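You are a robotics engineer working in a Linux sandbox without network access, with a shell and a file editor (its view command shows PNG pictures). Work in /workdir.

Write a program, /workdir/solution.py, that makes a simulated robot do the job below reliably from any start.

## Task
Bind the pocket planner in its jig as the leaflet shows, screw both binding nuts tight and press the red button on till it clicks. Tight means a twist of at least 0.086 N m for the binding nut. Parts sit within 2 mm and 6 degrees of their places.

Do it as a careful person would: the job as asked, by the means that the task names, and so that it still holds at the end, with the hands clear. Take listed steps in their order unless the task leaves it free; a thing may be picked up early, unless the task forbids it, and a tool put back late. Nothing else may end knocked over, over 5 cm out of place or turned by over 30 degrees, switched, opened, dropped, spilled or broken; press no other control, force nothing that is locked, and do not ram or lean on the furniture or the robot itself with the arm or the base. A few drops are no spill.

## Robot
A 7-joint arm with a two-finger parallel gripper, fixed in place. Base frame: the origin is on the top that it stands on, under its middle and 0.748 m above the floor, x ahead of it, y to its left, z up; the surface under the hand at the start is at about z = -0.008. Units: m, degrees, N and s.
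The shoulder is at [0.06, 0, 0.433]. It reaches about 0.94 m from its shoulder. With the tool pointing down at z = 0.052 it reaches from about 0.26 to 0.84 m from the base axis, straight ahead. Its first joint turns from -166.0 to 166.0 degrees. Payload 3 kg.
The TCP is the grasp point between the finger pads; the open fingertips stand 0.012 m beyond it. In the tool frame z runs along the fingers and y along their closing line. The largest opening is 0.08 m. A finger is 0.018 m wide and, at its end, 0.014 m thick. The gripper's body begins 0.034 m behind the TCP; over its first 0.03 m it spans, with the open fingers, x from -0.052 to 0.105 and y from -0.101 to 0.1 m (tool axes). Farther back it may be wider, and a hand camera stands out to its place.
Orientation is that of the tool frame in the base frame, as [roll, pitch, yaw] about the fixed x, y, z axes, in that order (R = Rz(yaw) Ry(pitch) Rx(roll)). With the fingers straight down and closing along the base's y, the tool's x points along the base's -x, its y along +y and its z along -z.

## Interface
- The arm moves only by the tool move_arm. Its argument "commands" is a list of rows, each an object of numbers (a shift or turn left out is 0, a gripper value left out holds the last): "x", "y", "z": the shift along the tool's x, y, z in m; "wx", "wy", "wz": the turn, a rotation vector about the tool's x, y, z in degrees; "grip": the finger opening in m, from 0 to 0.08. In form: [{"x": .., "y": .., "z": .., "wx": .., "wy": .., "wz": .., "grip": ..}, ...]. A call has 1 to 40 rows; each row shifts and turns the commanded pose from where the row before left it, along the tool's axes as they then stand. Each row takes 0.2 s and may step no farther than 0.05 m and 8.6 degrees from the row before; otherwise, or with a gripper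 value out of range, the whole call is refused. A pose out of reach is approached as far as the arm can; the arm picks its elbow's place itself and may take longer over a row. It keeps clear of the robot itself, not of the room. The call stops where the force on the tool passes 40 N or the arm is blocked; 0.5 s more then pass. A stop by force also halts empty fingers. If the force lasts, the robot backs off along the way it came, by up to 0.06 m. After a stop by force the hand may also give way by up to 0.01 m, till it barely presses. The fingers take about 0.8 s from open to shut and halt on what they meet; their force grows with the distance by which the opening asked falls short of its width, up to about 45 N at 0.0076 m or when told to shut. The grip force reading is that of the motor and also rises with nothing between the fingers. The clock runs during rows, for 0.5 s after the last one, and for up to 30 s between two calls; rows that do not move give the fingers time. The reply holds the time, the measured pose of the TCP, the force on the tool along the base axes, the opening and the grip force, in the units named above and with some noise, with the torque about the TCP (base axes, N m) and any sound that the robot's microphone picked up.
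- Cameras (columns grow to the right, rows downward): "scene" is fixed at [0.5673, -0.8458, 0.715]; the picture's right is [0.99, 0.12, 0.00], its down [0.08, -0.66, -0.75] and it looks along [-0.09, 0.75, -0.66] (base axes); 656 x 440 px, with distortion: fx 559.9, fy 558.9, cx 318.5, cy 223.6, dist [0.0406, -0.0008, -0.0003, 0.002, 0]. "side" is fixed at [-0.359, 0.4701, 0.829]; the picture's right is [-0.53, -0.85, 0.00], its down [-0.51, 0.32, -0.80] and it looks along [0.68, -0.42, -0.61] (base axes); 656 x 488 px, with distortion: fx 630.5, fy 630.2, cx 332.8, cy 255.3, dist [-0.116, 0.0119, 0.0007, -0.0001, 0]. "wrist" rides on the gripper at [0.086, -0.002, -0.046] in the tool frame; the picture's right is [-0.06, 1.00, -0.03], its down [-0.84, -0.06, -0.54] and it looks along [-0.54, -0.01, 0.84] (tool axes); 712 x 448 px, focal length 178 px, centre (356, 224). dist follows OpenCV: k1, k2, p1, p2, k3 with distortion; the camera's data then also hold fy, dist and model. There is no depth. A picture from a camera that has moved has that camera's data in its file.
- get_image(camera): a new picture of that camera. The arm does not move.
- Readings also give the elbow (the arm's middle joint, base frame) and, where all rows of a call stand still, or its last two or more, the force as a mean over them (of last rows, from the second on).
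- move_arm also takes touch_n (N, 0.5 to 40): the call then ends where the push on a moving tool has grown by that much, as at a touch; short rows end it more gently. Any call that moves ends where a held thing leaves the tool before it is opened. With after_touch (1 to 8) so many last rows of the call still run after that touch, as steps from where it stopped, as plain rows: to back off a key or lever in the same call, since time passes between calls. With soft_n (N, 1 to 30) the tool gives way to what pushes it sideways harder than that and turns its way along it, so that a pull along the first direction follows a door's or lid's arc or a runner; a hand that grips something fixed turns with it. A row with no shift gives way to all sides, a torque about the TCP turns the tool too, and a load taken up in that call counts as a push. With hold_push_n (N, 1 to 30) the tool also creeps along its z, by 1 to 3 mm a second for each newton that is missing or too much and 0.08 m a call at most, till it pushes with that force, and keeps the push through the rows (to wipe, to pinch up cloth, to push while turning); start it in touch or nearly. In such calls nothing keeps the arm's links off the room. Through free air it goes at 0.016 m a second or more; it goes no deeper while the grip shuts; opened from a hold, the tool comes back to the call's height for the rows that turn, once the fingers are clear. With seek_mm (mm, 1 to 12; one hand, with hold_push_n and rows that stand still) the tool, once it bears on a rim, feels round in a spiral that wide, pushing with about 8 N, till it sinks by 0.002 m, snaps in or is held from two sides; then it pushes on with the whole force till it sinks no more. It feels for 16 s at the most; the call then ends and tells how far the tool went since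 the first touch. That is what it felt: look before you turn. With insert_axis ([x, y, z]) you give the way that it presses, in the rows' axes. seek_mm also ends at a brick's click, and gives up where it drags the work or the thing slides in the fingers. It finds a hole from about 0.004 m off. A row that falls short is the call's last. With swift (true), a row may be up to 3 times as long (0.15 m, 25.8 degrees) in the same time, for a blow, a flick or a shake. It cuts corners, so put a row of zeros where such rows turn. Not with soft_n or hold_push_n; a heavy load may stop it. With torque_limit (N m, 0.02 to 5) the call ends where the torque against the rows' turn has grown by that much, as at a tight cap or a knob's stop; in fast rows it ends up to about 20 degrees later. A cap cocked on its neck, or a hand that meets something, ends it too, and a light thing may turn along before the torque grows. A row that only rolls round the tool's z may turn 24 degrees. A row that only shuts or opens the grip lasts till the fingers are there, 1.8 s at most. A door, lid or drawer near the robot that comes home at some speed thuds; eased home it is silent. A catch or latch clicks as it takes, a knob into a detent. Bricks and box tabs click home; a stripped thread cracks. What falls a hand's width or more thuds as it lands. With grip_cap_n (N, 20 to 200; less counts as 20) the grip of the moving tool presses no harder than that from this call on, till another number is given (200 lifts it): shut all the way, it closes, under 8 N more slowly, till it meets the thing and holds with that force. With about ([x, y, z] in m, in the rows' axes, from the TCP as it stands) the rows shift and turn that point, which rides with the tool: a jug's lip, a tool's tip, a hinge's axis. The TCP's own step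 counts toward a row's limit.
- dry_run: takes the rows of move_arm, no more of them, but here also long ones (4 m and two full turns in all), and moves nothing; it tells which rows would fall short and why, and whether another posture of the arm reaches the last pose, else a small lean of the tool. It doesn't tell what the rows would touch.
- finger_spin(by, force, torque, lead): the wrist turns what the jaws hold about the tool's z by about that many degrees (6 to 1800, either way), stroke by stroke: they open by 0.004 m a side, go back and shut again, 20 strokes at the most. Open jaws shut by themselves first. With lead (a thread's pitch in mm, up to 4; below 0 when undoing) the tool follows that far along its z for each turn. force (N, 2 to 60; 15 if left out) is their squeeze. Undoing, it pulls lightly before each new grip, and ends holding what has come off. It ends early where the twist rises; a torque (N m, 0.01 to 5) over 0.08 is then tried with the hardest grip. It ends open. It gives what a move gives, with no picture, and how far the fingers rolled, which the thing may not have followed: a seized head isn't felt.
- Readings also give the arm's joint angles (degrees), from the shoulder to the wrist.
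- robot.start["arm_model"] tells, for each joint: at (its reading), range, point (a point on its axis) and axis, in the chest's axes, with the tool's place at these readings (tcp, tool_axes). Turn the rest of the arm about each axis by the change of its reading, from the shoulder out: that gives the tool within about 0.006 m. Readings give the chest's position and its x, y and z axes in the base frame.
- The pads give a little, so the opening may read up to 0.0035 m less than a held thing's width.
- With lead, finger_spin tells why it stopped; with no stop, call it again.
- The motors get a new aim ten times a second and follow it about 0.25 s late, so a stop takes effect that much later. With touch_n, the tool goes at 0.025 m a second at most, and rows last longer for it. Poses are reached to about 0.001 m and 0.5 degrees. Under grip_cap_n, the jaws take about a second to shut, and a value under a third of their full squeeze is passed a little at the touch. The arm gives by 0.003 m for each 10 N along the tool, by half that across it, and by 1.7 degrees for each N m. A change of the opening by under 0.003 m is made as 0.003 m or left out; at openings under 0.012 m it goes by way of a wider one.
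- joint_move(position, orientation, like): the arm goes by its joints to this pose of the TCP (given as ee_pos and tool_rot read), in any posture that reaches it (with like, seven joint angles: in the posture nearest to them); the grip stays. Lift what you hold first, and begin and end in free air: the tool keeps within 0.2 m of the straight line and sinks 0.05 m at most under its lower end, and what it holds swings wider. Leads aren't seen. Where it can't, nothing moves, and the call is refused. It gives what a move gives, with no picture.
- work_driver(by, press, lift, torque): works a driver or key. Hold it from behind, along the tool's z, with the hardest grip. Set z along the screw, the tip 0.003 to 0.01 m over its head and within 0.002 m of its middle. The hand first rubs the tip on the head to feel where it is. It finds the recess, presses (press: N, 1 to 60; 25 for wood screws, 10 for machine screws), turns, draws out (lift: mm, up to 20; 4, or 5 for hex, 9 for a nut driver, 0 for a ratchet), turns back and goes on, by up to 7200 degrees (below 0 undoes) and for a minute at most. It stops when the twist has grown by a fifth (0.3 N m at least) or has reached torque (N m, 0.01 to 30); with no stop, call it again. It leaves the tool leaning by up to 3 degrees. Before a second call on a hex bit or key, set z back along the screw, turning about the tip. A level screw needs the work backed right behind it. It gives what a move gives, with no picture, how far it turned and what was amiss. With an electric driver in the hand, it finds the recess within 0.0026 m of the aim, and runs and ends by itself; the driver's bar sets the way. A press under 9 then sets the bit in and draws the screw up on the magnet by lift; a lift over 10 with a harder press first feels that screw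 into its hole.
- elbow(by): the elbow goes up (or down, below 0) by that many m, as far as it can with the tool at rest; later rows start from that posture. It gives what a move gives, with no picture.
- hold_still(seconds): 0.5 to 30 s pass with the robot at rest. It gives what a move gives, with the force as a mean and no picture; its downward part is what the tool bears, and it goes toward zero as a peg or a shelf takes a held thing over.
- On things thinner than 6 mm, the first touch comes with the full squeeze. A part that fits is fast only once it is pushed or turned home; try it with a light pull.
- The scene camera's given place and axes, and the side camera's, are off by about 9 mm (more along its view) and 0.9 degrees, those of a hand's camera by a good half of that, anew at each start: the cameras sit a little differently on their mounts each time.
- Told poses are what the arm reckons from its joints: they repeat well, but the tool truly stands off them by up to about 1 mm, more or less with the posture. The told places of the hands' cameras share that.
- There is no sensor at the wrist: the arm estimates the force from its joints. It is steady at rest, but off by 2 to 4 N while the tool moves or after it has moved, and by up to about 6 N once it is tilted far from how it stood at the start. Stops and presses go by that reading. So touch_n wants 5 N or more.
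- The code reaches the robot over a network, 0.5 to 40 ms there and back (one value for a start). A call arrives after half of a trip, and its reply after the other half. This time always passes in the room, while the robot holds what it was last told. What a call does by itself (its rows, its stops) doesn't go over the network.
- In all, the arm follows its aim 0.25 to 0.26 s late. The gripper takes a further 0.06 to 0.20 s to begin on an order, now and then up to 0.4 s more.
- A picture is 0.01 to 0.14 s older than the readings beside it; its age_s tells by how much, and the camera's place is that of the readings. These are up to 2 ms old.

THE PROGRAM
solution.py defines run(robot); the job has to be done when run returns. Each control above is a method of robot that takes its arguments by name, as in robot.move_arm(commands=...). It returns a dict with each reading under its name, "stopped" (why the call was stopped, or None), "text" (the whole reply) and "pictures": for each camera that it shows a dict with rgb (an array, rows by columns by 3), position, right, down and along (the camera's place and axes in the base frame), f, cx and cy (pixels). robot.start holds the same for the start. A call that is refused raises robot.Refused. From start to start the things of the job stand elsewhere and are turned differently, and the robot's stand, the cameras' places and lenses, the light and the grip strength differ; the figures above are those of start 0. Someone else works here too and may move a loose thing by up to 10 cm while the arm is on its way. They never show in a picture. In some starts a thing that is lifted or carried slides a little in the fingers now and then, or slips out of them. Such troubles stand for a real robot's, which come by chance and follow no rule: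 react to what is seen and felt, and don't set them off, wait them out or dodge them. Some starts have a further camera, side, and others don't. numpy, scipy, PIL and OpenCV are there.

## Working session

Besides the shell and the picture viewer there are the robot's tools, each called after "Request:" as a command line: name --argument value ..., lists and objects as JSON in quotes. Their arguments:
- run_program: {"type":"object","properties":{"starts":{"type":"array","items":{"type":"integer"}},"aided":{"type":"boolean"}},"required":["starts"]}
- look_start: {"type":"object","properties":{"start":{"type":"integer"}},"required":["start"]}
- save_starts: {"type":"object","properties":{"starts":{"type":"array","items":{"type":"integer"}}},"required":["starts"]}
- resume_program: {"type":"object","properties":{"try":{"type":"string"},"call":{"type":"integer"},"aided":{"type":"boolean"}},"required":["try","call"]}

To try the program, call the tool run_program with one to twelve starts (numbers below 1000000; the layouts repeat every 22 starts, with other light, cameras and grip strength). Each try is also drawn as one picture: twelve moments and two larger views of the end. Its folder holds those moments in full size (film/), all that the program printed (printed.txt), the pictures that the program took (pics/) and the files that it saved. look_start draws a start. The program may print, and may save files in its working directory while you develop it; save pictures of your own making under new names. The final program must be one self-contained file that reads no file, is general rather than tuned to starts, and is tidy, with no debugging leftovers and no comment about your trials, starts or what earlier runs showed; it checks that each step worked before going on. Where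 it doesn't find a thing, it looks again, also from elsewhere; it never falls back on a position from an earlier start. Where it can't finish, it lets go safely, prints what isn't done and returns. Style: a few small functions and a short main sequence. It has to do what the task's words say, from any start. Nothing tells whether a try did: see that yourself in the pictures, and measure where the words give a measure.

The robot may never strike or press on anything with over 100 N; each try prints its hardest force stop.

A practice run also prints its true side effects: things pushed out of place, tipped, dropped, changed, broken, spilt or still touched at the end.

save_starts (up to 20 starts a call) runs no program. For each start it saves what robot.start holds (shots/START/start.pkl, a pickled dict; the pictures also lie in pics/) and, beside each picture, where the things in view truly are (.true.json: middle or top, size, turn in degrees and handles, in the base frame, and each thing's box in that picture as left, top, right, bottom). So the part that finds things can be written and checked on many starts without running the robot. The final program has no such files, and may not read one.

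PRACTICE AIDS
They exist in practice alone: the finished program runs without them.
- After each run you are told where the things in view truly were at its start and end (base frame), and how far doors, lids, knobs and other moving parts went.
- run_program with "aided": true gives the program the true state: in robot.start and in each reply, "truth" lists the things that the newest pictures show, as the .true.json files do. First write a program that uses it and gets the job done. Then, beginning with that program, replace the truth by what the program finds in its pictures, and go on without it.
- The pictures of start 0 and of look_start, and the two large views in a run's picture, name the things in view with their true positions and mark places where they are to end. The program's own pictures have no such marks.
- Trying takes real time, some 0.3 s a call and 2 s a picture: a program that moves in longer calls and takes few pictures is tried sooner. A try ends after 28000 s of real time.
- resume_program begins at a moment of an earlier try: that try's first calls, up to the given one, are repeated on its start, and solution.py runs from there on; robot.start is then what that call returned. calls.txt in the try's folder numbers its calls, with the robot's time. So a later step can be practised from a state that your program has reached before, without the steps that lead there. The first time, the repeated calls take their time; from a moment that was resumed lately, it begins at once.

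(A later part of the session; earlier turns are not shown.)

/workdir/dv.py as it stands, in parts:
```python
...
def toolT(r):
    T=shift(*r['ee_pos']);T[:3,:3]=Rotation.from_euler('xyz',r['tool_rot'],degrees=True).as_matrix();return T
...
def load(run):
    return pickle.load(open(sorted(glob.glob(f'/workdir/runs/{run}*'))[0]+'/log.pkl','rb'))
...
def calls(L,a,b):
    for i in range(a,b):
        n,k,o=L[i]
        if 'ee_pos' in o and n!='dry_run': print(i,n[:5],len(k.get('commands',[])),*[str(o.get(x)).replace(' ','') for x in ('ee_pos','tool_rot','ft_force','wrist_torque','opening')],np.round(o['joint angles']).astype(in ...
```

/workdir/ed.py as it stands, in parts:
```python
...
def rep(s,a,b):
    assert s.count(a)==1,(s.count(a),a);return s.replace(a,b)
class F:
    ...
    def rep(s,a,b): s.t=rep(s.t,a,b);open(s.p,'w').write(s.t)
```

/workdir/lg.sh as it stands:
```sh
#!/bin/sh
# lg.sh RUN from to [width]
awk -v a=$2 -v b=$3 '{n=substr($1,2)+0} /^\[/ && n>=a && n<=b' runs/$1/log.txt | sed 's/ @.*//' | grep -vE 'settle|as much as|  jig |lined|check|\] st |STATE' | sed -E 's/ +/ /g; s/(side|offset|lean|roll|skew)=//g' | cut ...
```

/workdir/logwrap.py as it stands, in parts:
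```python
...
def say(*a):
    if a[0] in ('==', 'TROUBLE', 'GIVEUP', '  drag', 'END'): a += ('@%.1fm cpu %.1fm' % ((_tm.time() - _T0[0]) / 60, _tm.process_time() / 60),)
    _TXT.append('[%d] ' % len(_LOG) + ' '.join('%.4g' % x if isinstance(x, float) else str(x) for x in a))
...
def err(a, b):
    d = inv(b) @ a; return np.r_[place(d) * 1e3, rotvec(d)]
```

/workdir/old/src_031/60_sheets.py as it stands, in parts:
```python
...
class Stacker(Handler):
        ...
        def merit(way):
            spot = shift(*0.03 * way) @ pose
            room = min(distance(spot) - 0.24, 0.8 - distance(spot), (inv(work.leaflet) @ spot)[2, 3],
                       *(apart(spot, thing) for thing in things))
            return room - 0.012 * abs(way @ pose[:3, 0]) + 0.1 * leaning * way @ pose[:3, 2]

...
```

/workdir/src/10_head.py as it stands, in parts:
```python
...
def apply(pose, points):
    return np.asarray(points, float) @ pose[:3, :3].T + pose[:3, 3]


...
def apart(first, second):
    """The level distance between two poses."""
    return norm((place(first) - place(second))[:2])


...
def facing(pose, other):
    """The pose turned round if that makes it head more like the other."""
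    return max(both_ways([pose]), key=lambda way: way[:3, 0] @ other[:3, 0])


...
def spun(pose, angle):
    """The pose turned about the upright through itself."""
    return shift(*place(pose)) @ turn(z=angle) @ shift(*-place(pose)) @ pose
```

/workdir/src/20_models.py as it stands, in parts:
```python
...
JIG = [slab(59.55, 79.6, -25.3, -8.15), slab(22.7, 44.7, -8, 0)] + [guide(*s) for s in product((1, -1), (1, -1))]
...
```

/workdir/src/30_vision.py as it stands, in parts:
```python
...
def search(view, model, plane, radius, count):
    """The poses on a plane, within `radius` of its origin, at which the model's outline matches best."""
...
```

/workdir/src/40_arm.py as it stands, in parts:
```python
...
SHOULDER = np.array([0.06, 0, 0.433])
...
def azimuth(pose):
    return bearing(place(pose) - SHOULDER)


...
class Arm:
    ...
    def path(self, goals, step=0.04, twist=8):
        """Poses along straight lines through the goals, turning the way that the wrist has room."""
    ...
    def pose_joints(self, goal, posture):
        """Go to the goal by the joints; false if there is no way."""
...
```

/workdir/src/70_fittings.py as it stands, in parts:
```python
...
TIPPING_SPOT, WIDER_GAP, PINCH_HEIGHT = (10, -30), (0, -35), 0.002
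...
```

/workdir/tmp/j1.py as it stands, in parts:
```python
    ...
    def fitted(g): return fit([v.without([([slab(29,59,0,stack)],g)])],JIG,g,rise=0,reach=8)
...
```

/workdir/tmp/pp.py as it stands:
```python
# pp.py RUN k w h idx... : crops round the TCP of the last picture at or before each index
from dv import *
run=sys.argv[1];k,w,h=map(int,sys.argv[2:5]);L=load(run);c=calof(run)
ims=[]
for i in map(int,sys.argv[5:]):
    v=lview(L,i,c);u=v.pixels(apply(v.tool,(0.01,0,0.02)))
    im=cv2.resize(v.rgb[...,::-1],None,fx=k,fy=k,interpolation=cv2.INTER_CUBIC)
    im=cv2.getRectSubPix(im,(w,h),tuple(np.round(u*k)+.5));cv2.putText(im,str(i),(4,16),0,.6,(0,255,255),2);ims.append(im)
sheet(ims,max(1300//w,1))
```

View /workdir/tmp/a.png

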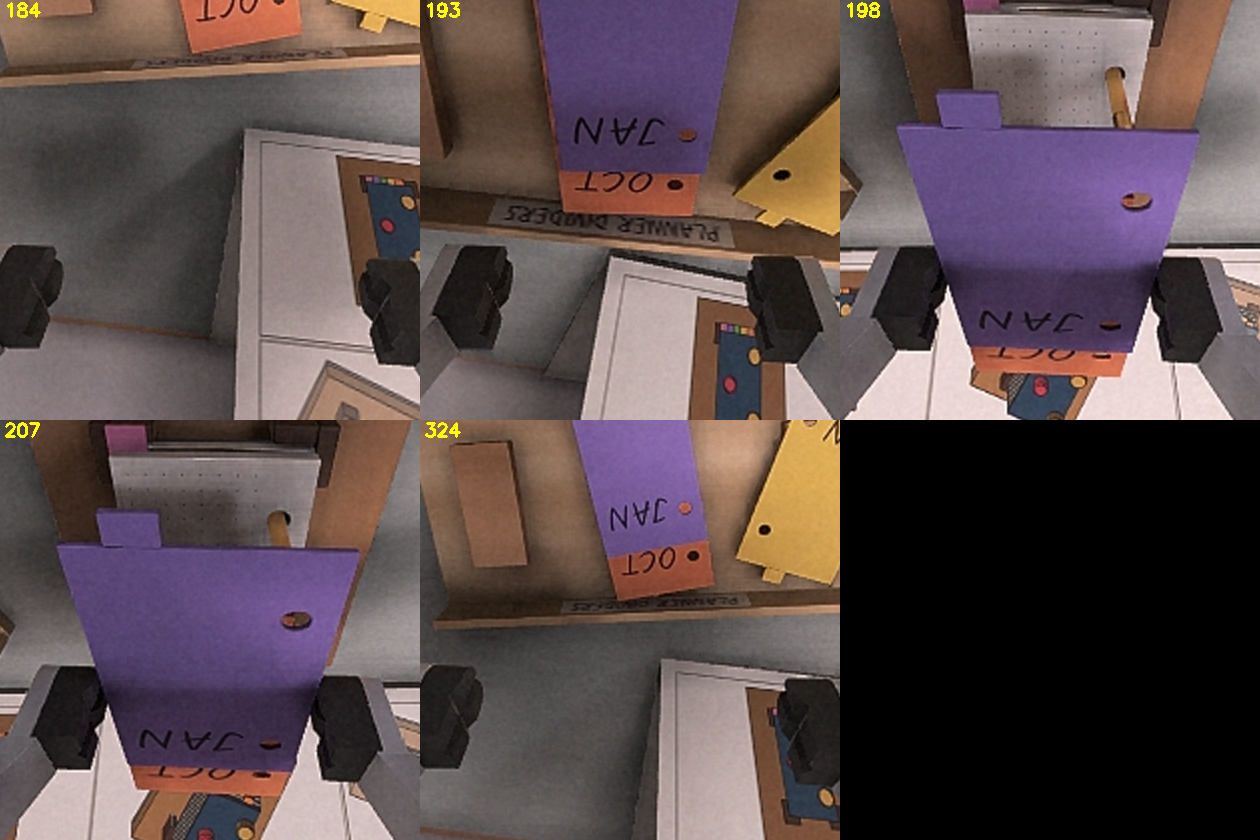

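```bash
cd /workdir && export PYTHONPATH=$PYTHONPATH:.:tmp && python3 tmp/pp.py 042_start146 4 320 320 802 810 820 841 880; python3 - <<'E'
from dv import *
L=load('042_start146');calls(L,394,404);print();calls(L,698,707);print();calls(L,793,802)
E
./lg.sh 042_start146 705 730 | grep -v tray; grep -i "moved\|someone" runs/042_start146/printed.txt | head
```

```text
394 move_ 11 [0.1506,0.2764,0.033] [-176.1,9.8,122.1] [1.4,-0.9,-0.1] [0.18,-0.02,0.01] 0.06 [  89   47  -20  130 -144  -17  -83] 
395 move_ 11 [0.1507,0.2743,0.0212] [-176.1,9.8,122.1] [1.7,-1.2,-0.9] [0.02,0.06,0.0] 0.06 [  86   48  -15  128 -154  -16  -73] 
396 move_ 1 [0.1509,0.2744,0.0212] [-176.1,9.8,122.0] [1.1,-1.7,-0.5] [0.08,-0.03,-0.04] 0.0509 [  86   48  -15  128 -154  -16  -73] 
397 move_ 7 [0.173,0.3413,0.1271] [-176.5,9.5,121.9] [0.9,-1.2,0.9] [0.15,0.04,0.07] 0.0509 [  93   38  -22  122 -164  -33  -63] 
398 move_ 27 [0.1861,0.3387,0.125] [-176.8,9.1,110.1] [1.4,-1.4,-0.3] [0.13,0.12,-0.01] 0.0509 [  87   38  -19  121 -164  -33  -54] 
399 hold_ 0 [0.186,0.3387,0.1248] [-176.8,9.1,110.2] [1.4,-1.4,-0.3] [0.13,0.11,-0.01] 0.0509 [  87   38  -19  121 -164  -33  -54] 
400 move_ 3 [0.1863,0.3401,0.1324] [-177.0,8.4,110.1] [1.2,-1.9,0.0] [0.33,0.01,0.04] 0.0509 [  87   37  -20  122 -164  -33  -54] 
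401 move_ 4 [0.1725,0.3444,0.1318] [-176.9,9.3,121.9] [1.3,-1.2,0.4] [0.28,-0.03,0.04] 0.0509 [  92   38  -22  121 -165  -33  -61] 
402 hold_ 0 [0.1725,0.3443,0.1318] [-176.9,9.3,121.9] [1.2,-1.2,0.4] [0.28,-0.03,0.05] 0.0509 [  92   38  -22  121 -165  -33  -61] 
403 move_ 40 [0.1741,0.3446,0.0837] [-176.9,9.3,121.8] [0.5,-0.4,-0.3] [-0.03,-0.06,0.02] 0.0509 [  96   46  -27  120 -151  -30  -74] 

698 move_ 4 [0.4548,0.2244,0.0509] [-179.8,-0.1,-80.7] [-0.5,-1.1,0.7] [0.08,-0.16,0.04] 0.024 [ 23  37   2 138 -20   5 -54] 
699 move_ 35 [0.4554,0.2244,0.014] [-179.8,-0.1,-80.7] [0.0,-0.4,0.9] [-0.04,0.04,0.08] 0.0241 [ 25  44   0 135 -21   1 -53] stopped in row 34: the force on the tool changed by as much 
700 move_ 4 [0.4552,0.2245,0.014] [179.9,0.3,-80.7] [-0.1,0.3,1.4] [-0.06,0.02,0.06] 0.024 [ 24  44   1 134 -21   2 -53] stopped in row 4: the force on the tool changed by as much a
701 move_ 5 [0.4553,0.2246,0.0279] [180.0,0.0,-80.7] [-0.1,-0.8,0.6] [0.06,-0.03,0.05] 0.024 [ 24  42   1 136 -21   3 -53] 
702 move_ 11 [0.4553,0.2241,0.0161] [180.0,0.0,-80.7] [0.9,-1.0,1.1] [0.1,0.0,0.13] 0.024 [ 25  44   1 135 -21   2 -53] 
703 move_ 1 [0.4554,0.2241,0.016] [-179.9,0.0,-80.7] [0.9,-1.1,1.1] [0.1,0.0,0.14] 0.0 [ 25  44   1 135 -21   2 -53] 
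704 move_ 1 [0.4554,0.2241,0.016] [-179.9,0.0,-80.7] [0.9,-1.1,1.1] [0.1,0.0,0.14] 0.019 [ 25  44   1 135 -21   2 -53] 
705 hold_ 0 [0.4554,0.2241,0.016] [-179.9,0.0,-80.7] [0.9,-1.1,1.1] [0.09,0.01,0.15] 0.019 [ 25  44   1 135 -21   2 -53] 
706 hold_ 0 [0.4554,0.2241,0.016] [-179.9,0.0,-80.7] [0.8,-1.1,1.1] [0.11,-0.01,0.15] 0.019 [ 25  44   1 135 -21   2 -53] 

793 move_ 4 [0.3917,0.2169,0.0526] [-179.8,0.0,-80.7] [0.8,0.3,0.5] [-0.06,-0.05,0.0] 0.024 [ 30  35  -2 148 -28  -3 -44] 
794 move_ 35 [0.3919,0.2167,0.0143] [-179.8,0.0,-80.7] [0.6,-0.2,1.1] [-0.02,0.03,0.06] 0.024 [ 32  42  -5 144 -27  -7 -43] stopped in row 34: the force on the tool changed by as much 
795 move_ 3 [0.3921,0.2169,0.014] [179.8,-0.2,-80.7] [0.2,-0.9,3.7] [0.03,0.01,0.09] 0.0239 [ 32  42  -4 143 -27  -6 -43] 
796 move_ 6 [0.3918,0.2167,0.0294] [179.7,-0.2,-80.7] [-0.1,-1.0,0.6] [0.07,-0.01,-0.03] 0.024 [ 31  39  -3 145 -28  -4 -43] 
797 move_ 11 [0.3922,0.2171,0.0174] [179.8,-0.2,-80.7] [0.2,-0.3,0.2] [-0.03,-0.11,-0.04] 0.024 [ 32  42  -4 144 -27  -6 -43] 
798 move_ 1 [0.3921,0.2171,0.0173] [179.7,-0.2,-80.7] [0.2,-0.4,0.4] [-0.04,-0.12,-0.02] 0.0138 [ 32  42  -4 144 -27  -6 -43] 
799 move_ 4 [0.3923,0.2168,0.0578] [179.7,-0.2,-80.7] [-0.1,-0.7,0.6] [0.04,-0.16,-0.06] 0.0138 [ 28  34  -1 148 -28  -1 -44] 
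801 move_ 8 [0.4072,0.3758,0.0906] [179.8,0.0,-77.0] [0.6,-0.3,-0.1] [-0.02,-0.01,0.0] 0.0138 [ 33  35  11 130 -22  17 -40] 
[705] TROUBLE the fingers missed the binding nut
[713] sits [1.56 2.99 2.71] 0.25 0.381
[713] == binding nut
[722] fitting red [392.93 216.99 3.04] 0 0.7846 0.8853 0.8853 0
[722] fitting brass [429.57 241.35 2.04] 0 0.7708 0.8918 0.8918 0
[722] fitting red [432.34 328.99 24.3 ] 180 0.4103 0.6581 0.7365 102.3
[722] fitting brass [422.03 345.75 12.26] 180 0.249 0.6374 0.6865 17.79
[728] fitting brass [429.22 241.29 2.18] 0 0.9167 0.8972 0.8972 0
[728] fitting red [392.48 216.97 1.79] 0 0.7846 0.8662 0.8662 0
[728] fitting brass [377.36 378.47 63.24] 180 0.3138 0.6001 0.8532 120.1
[728] fitting red [402.28 343.93 11.44] 180 -0.07421 0.6058 0.6822 98.99
[728] found [429.22 241.29 2.18] 0 8.642
[730] plan 3 -90 0 1.941e-33
```

View /workdir/tmp/a.png

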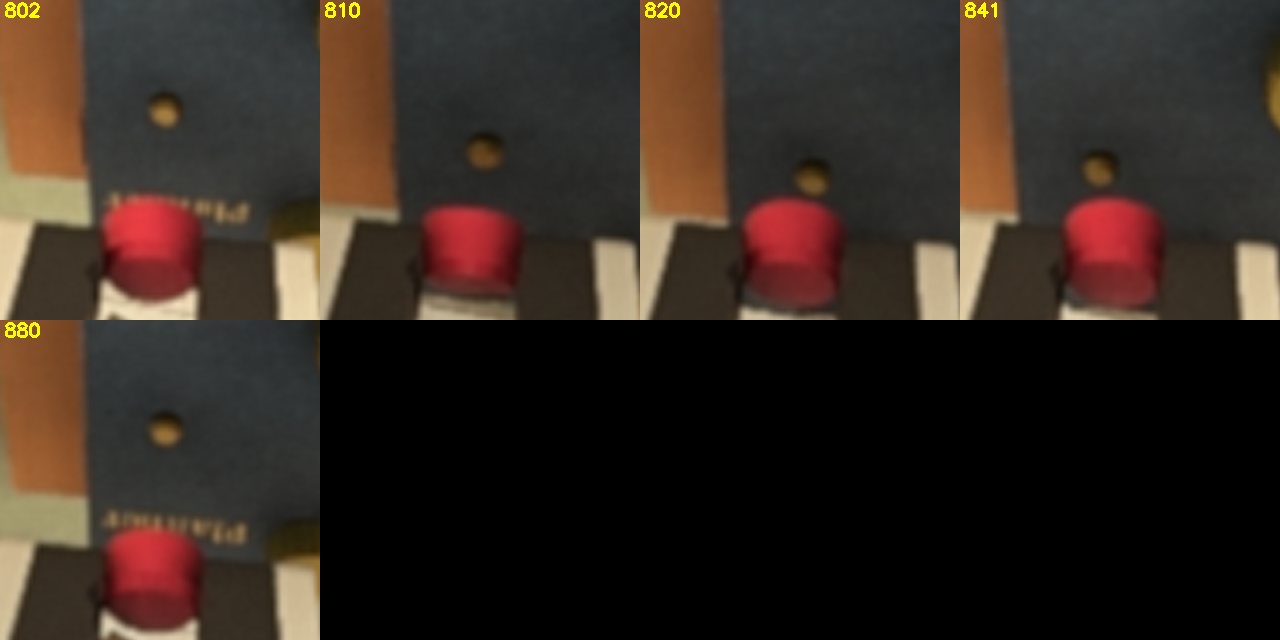

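```bash
cd /workdir && export PYTHONPATH=$PYTHONPATH:.:tmp && python3 - <<'E'
from dv import *
L=load('042_start146');calls(L,387,395);calls(L,403,413)
def wd(hand):
    x, y, z = apply(inv(hand), SHOULDER)
    out, down = np.hypot(x, y) - 0.088, -z - 0.207
    return np.hypot(out,down),out/down
for i in range(387,397):
    if 'ee_pos' in L[i][2] and L[i][0]!='dry_run': print(i,wd(toolT(L[i][2])))
print([ (i,L[i][0]) for i in range(378,392)])
for i in range(381,387): print(L[i][2]['text'][:200])
E
grep -n Refused logwrap.py
```

```text
387 move_ 4 [0.2042,0.3515,0.1803] [179.9,-22.1,-112.2] [1.6,-0.4,-0.1] [-0.08,0.07,-0.1] 0.0799 [ 75  12  -7 144   2  46  -2] 
388 joint 0 [0.1614,0.3664,0.1801] [-175.6,9.9,149.6] [0.8,-1.4,-0.7] [0.13,-0.01,0.04] 0.0799 [ 97   8 -20 154 -12  26 119] 
389 move_ 40 [0.1486,0.3215,0.1033] [-175.3,9.7,106.5] [0.9,-1.2,-0.2] [0.12,-0.04,-0.09] 0.0799 [  94   41  -25  126 -150  -31  -60] 
390 move_ 4 [0.1477,0.3192,0.1001] [-175.5,9.8,122.3] [0.8,-0.6,-0.8] [0.05,-0.02,0.02] 0.0799 [  99   41  -28  126 -151  -29  -73] 
391 move_ 10 [0.1416,0.2956,0.069] [-175.5,9.8,122.2] [0.4,-1.3,-0.1] [0.06,-0.09,0.07] 0.0799 [  96   43  -25  130 -146  -24  -79] 
392 move_ 1 [0.1416,0.2957,0.069] [-175.5,9.8,122.2] [0.4,-1.3,-0.1] [0.07,-0.07,0.08] 0.06 [  96   43  -25  130 -146  -24  -79] 
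394 move_ 11 [0.1506,0.2764,0.033] [-176.1,9.8,122.1] [1.4,-0.9,-0.1] [0.18,-0.02,0.01] 0.06 [  89   47  -20  130 -144  -17  -83] 
403 move_ 40 [0.1741,0.3446,0.0837] [-176.9,9.3,121.8] [0.5,-0.4,-0.3] [-0.03,-0.06,0.02] 0.0509 [  96   46  -27  120 -151  -30  -74] 
404 move_ 40 [0.1749,0.3454,0.0352] [-176.9,9.4,121.9] [0.9,-1.1,0.2] [0.12,0.02,-0.04] 0.0509 [  92   52  -23  116 -148  -27  -76] 
405 move_ 40 [0.1754,0.3459,0.0209] [-176.9,9.3,121.9] [0.5,-0.7,0.4] [0.09,0.01,-0.02] 0.0509 [  91   54  -22  114 -148  -26  -76] stopped in row 15: the force on the tool changed by as much 
406 move_ 1 [0.1754,0.3459,0.0209] [-176.9,9.3,121.9] [0.5,-0.7,0.2] [0.1,-0.02,0.0] 0.0588 [  91   54  -22  114 -148  -26  -76] 
407 move_ 3 [0.1755,0.3461,0.0657] [-176.9,9.3,121.9] [1.5,-0.9,-0.1] [0.13,0.03,0.03] 0.0588 [  94   48  -26  118 -150  -29  -75] 
408 move_ 1 [0.1757,0.3463,0.0655] [-176.9,9.4,121.9] [1.6,-0.9,0.0] [0.13,0.05,0.03] 0.0588 [  94   48  -26  118 -150  -29  -75] 
409 move_ 5 [0.1772,0.3505,0.1258] [-177.0,9.1,121.9] [1.3,-0.8,0.6] [0.1,0.08,-0.05] 0.0588 [  92   39  -22  120 -164  -33  -62] 
410 joint 0 [0.3864,0.4158,0.1804] [-180.0,-11.9,-76.9] [0.9,-0.8,-0.6] [0.07,0.02,-0.01] 0.0588 [ 56  24  -3 125 -13  39 -39] 
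411 move_ 4 [0.3864,0.4152,0.1193] [-180.0,-12.0,-76.9] [-0.2,-1.3,-0.5] [0.2,-0.02,0.12] 0.0588 [ 56  33  -3 123 -14  32 -37] 
387 (np.float64(0.37729889090716534), np.float64(-3.100769725736669))
388 (np.float64(0.3208068571253292), np.float64(-89.78130338247117))
389 (np.float64(0.3059617792025387), np.float64(5.481328901896558))
390 (np.float64(0.3026881137068341), np.float64(4.69918513248345))
391 (np.float64(0.2943089700314219), np.float64(2.8402166724989084))
392 (np.float64(0.2943936571156549), np.float64(2.841741015412308))
394 (np.float64(0.29941057923874703), np.float64(1.8999086570067418))
395 (np.float64(0.30516927552182355), np.float64(1.7495333234838362))
396 (np.float64(0.3053028438065447), np.float64(1.7514016449296361))
[(378, 'joint_move'), (379, 'move_arm'), (380, 'get_image'), (381, 'dry_run'), (382, 'dry_run'), (383, 'dry_run'), (384, 'dry_run'), (385, 'dry_run'), (386, 'dry_run'), (387, 'move_arm'), (388, 'joint_move'), (389, 'move_arm'), (390, 'move_arm'), (391, 'move_arm')]
would fall short: row 9 (row 9: the arm would meet the robot's body; short by 0.006 m and 0.0 degrees; no clear posture reaches the last pose from here; it does with the tool turned by [-8.0, 13.0, -3
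would fall short: row 6 (row 6: the arm would meet the robot's body; short by 0.005 m and 0.0 degrees; no clear posture reaches the last pose from here; it does with the tool turned by [-3.0, -14.0, 2
would fall short: row 7, 8, 9 (row 7: the arm would meet the robot's body; short by 0.001 m and 6.0 degrees; another posture of the arm reaches the last pose)
would fall short: row 6 (row 6: the arm would meet the robot's body; short by 0.017 m and 0.0 degrees; no clear posture reaches the last pose from here; it does with the tool turned by [-13.0, -8.0, 1
every row is in reach
every row is in reach
14:        s.r, s.start, s.Refused = r, r.start, r.Refused
```

```bash
cd /workdir && export PYTHONPATH=$PYTHONPATH:.:tmp && cat > tmp/w5.py <<'E'
from dv import *
for f in sorted(glob.glob('runs/0[34][0-9]*/log.pkl'))[-50:]:
    try: L=pickle.load(open(f,'rb'))
    except Exception as e: continue
    out=[];tw=False
    for i,(n,k,o) in enumerate(L):
        if n=='move_arm' and L[i-1][0]=='joint_move' and abs(sum(r.get('wz',0) for r in k['commands']))>200: out.append(('long',i,int(L[i-1][2]['joint angles'][6]),int(o['joint angles'][4])))
        if n in('move_arm','joint_move'):
            t=abs(o['joint angles'][4])>100
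            if t and not tw: out.append(('tw',i))
            tw=t
    if out: print(f[5:-8],out)
E
timeout 500 python3 tmp/w5.py
```

```text
038_start111 [('tw', 381)]
038_start112 [('tw', 254), ('tw', 297), ('tw', 301), ('tw', 368), ('tw', 386)]
038_start116 [('tw', 252), ('tw', 275)]
038_start118 [('tw', 476)]
038_start121 [('tw', 219), ('tw', 225), ('tw', 296), ('tw', 302), ('tw', 307)]
039_start123 [('tw', 95), ('tw', 735)]
039_start125 [('tw', 649)]
039_start127 [('tw', 50)]
039_start138 [('tw', 883), ('tw', 1537), ('tw', 1853), ('tw', 1917), ('tw', 1948)]
039_start143 [('tw', 384)]
042_start144 [('tw', 651)]
042_start145 [('tw', 91), ('tw', 488), ('tw', 761), ('tw', 890), ('tw', 1083), ('tw', 1259), ('tw', 1433), ('tw', 1599)]
042_start146 [('long', 389, 118, -150), ('tw', 389), ('tw', 429)]
042_start149 [('tw', 50)]
042_start152 [('tw', 514)]
042_start156 [('long', 379, -204, 85), ('tw', 381)]
```

```bash
cd /workdir && export PYTHONPATH=$PYTHONPATH:.:tmp && cat ed.py 2>/dev/null || cat tmp/ed.py; cat build.sh; python3 - <<'E'
from ed import F
F('50').rep('''        """Bring the jig's pose up to date from a view; false if the view doesn't show it."""
''','''        """Bring the jig's pose up to date from a view; false if the view doesn't show it. A move needs better proof."""
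''')
F('50').rep('''        found = fitted(self.jig)
        if found.body < 0.85:
            guesses = search(view, JIG, self.jig, 0.13, 6)
            found = max([found, *map(fitted, guesses)], key=quality)
        say('    jig', err(found.pose, self.jig)[[0, 1, 2, 5]], found.body, found.detail)
        if found.body < 0.65:
            return False
        self.jig = facing(found.pose, self.jig)
''','''        def merit(found):
            return found.whole - 0.17 * (apart(found.pose, self.jig) > 0.004)

        found = fitted(self.jig)
        if merit(found) < 0.8:
            found = max([found, *map(fitted, search(view, JIG, self.jig, 0.13, 6))], key=merit)
        say('    jig', err(found.pose, self.jig)[[0, 1, 2, 5]], found.body, found.detail, merit(found))
        if merit(found) < 0.58:
            return False
        self.jig = facing(found.pose, self.jig if self.leaflet is None else self.leaflet)
''')
F('70').rep("-PINCH_HEIGHT - 0.003))","-PINCH_HEIGHT - 0.005))")
F('40').rep('''        posture = np.array([azimuth(goal), 20, 0, 130, 0, 40, np.clip(wrist, -195, 105)])
        for _ in range(3):
            if self.pose_joints(spun(goal, wrist - posture[6]), posture):
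                return
            self.pose_joints(self.aim, np.r_[azimuth(self.aim), posture[1:]] / 2 + np.array(self.reply["joint angles"]) / 2)
            say('staged', self.reply["joint angles"])
''','''        for _ in range(3):
            posture = np.array([azimuth(goal), 20, 0, 130, 0, 40, np.clip(wrist, -195, 105)])
            if not self.pose_joints(spun(goal, wrist - posture[6]), posture):
                self.pose_joints(self.aim, (np.r_[azimuth(self.aim), posture[1:]] + self.reply["joint angles"]) / 2)
            elif len(self.path([goal], twist=180)) > 2:
                wrist -= 360 * np.sign(wrist)
            else:
                return
            say('staged', self.reply["joint angles"])
''')
E
git -C /workdir status 2>/dev/null | head -3; diff -r src old/src_042 | head -60
```

```text
def cut(s,a,b,new):
    i=s.index(a);j=s.index(b,i) if b else len(s);return s[:i]+new+s[j:]
def rep(s,a,b):
    assert s.count(a)==1,(s.count(a),a);return s.replace(a,b)
class F:
    def __init__(s,n):
        import glob;s.p=glob.glob(f'/workdir/src/{n}*')[0];s.t=open(s.p).read()
    def cut(s,a,b,new): s.t=cut(s.t,a,b,new);open(s.p,'w').write(s.t)
    def rep(s,a,b): s.t=rep(s.t,a,b);open(s.p,'w').write(s.t)
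cat src/*.py logwrap.py > solution.py && python -c "import solution"
diff -r src/40_arm.py old/src_042/40_arm.py
148a149
>         posture = np.array([azimuth(goal), 20, 0, 130, 0, 40, np.clip(wrist, -195, 105)])
150,155c151
<             posture = np.array([azimuth(goal), 20, 0, 130, 0, 40, np.clip(wrist, -195, 105)])
<             if not self.pose_joints(spun(goal, wrist - posture[6]), posture):
<                 self.pose_joints(self.aim, (np.r_[azimuth(self.aim), posture[1:]] + self.reply["joint angles"]) / 2)
<             elif len(self.path([goal], twist=180)) > 2:
<                 wrist -= 360 * np.sign(wrist)
<             else:
---
>             if self.pose_joints(spun(goal, wrist - posture[6]), posture):
156a153
>             self.pose_joints(self.aim, np.r_[azimuth(self.aim), posture[1:]] / 2 + np.array(self.reply["joint angles"]) / 2)
diff -r src/50_place.py old/src_042/50_place.py
76c76
<         """Bring the jig's pose up to date from a view; false if the view doesn't show it. A move needs better proof."""
---
>         """Bring the jig's pose up to date from a view; false if the view doesn't show it."""
81,83d80
<         def merit(found):
<             return found.whole - 0.17 * (apart(found.pose, self.jig) > 0.004)
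< 
85,88c82,86
<         if merit(found) < 0.8:
<             found = max([found, *map(fitted, search(view, JIG, self.jig, 0.13, 6))], key=merit)
<         say('    jig', err(found.pose, self.jig)[[0, 1, 2, 5]], found.body, found.detail, merit(found))
<         if merit(found) < 0.58:
---
>         if found.body < 0.85:
>             guesses = search(view, JIG, self.jig, 0.13, 6)
>             found = max([found, *map(fitted, guesses)], key=quality)
>         say('    jig', err(found.pose, self.jig)[[0, 1, 2, 5]], found.body, found.detail)
>         if found.body < 0.65:
90c88
<         self.jig = facing(found.pose, self.jig if self.leaflet is None else self.leaflet)
---
>         self.jig = facing(found.pose, self.jig)
diff -r src/70_fittings.py old/src_042/70_fittings.py
95c95
<         floor = arm.sound(raised(hand, -PINCH_HEIGHT - 0.005))
---
>         floor = arm.sound(raised(hand, -PINCH_HEIGHT - 0.003))
```

```bash
cd /workdir && sh build.sh && python3 lint.py
```

```text
unused truth_now
no attr Handler see_held 1271
```

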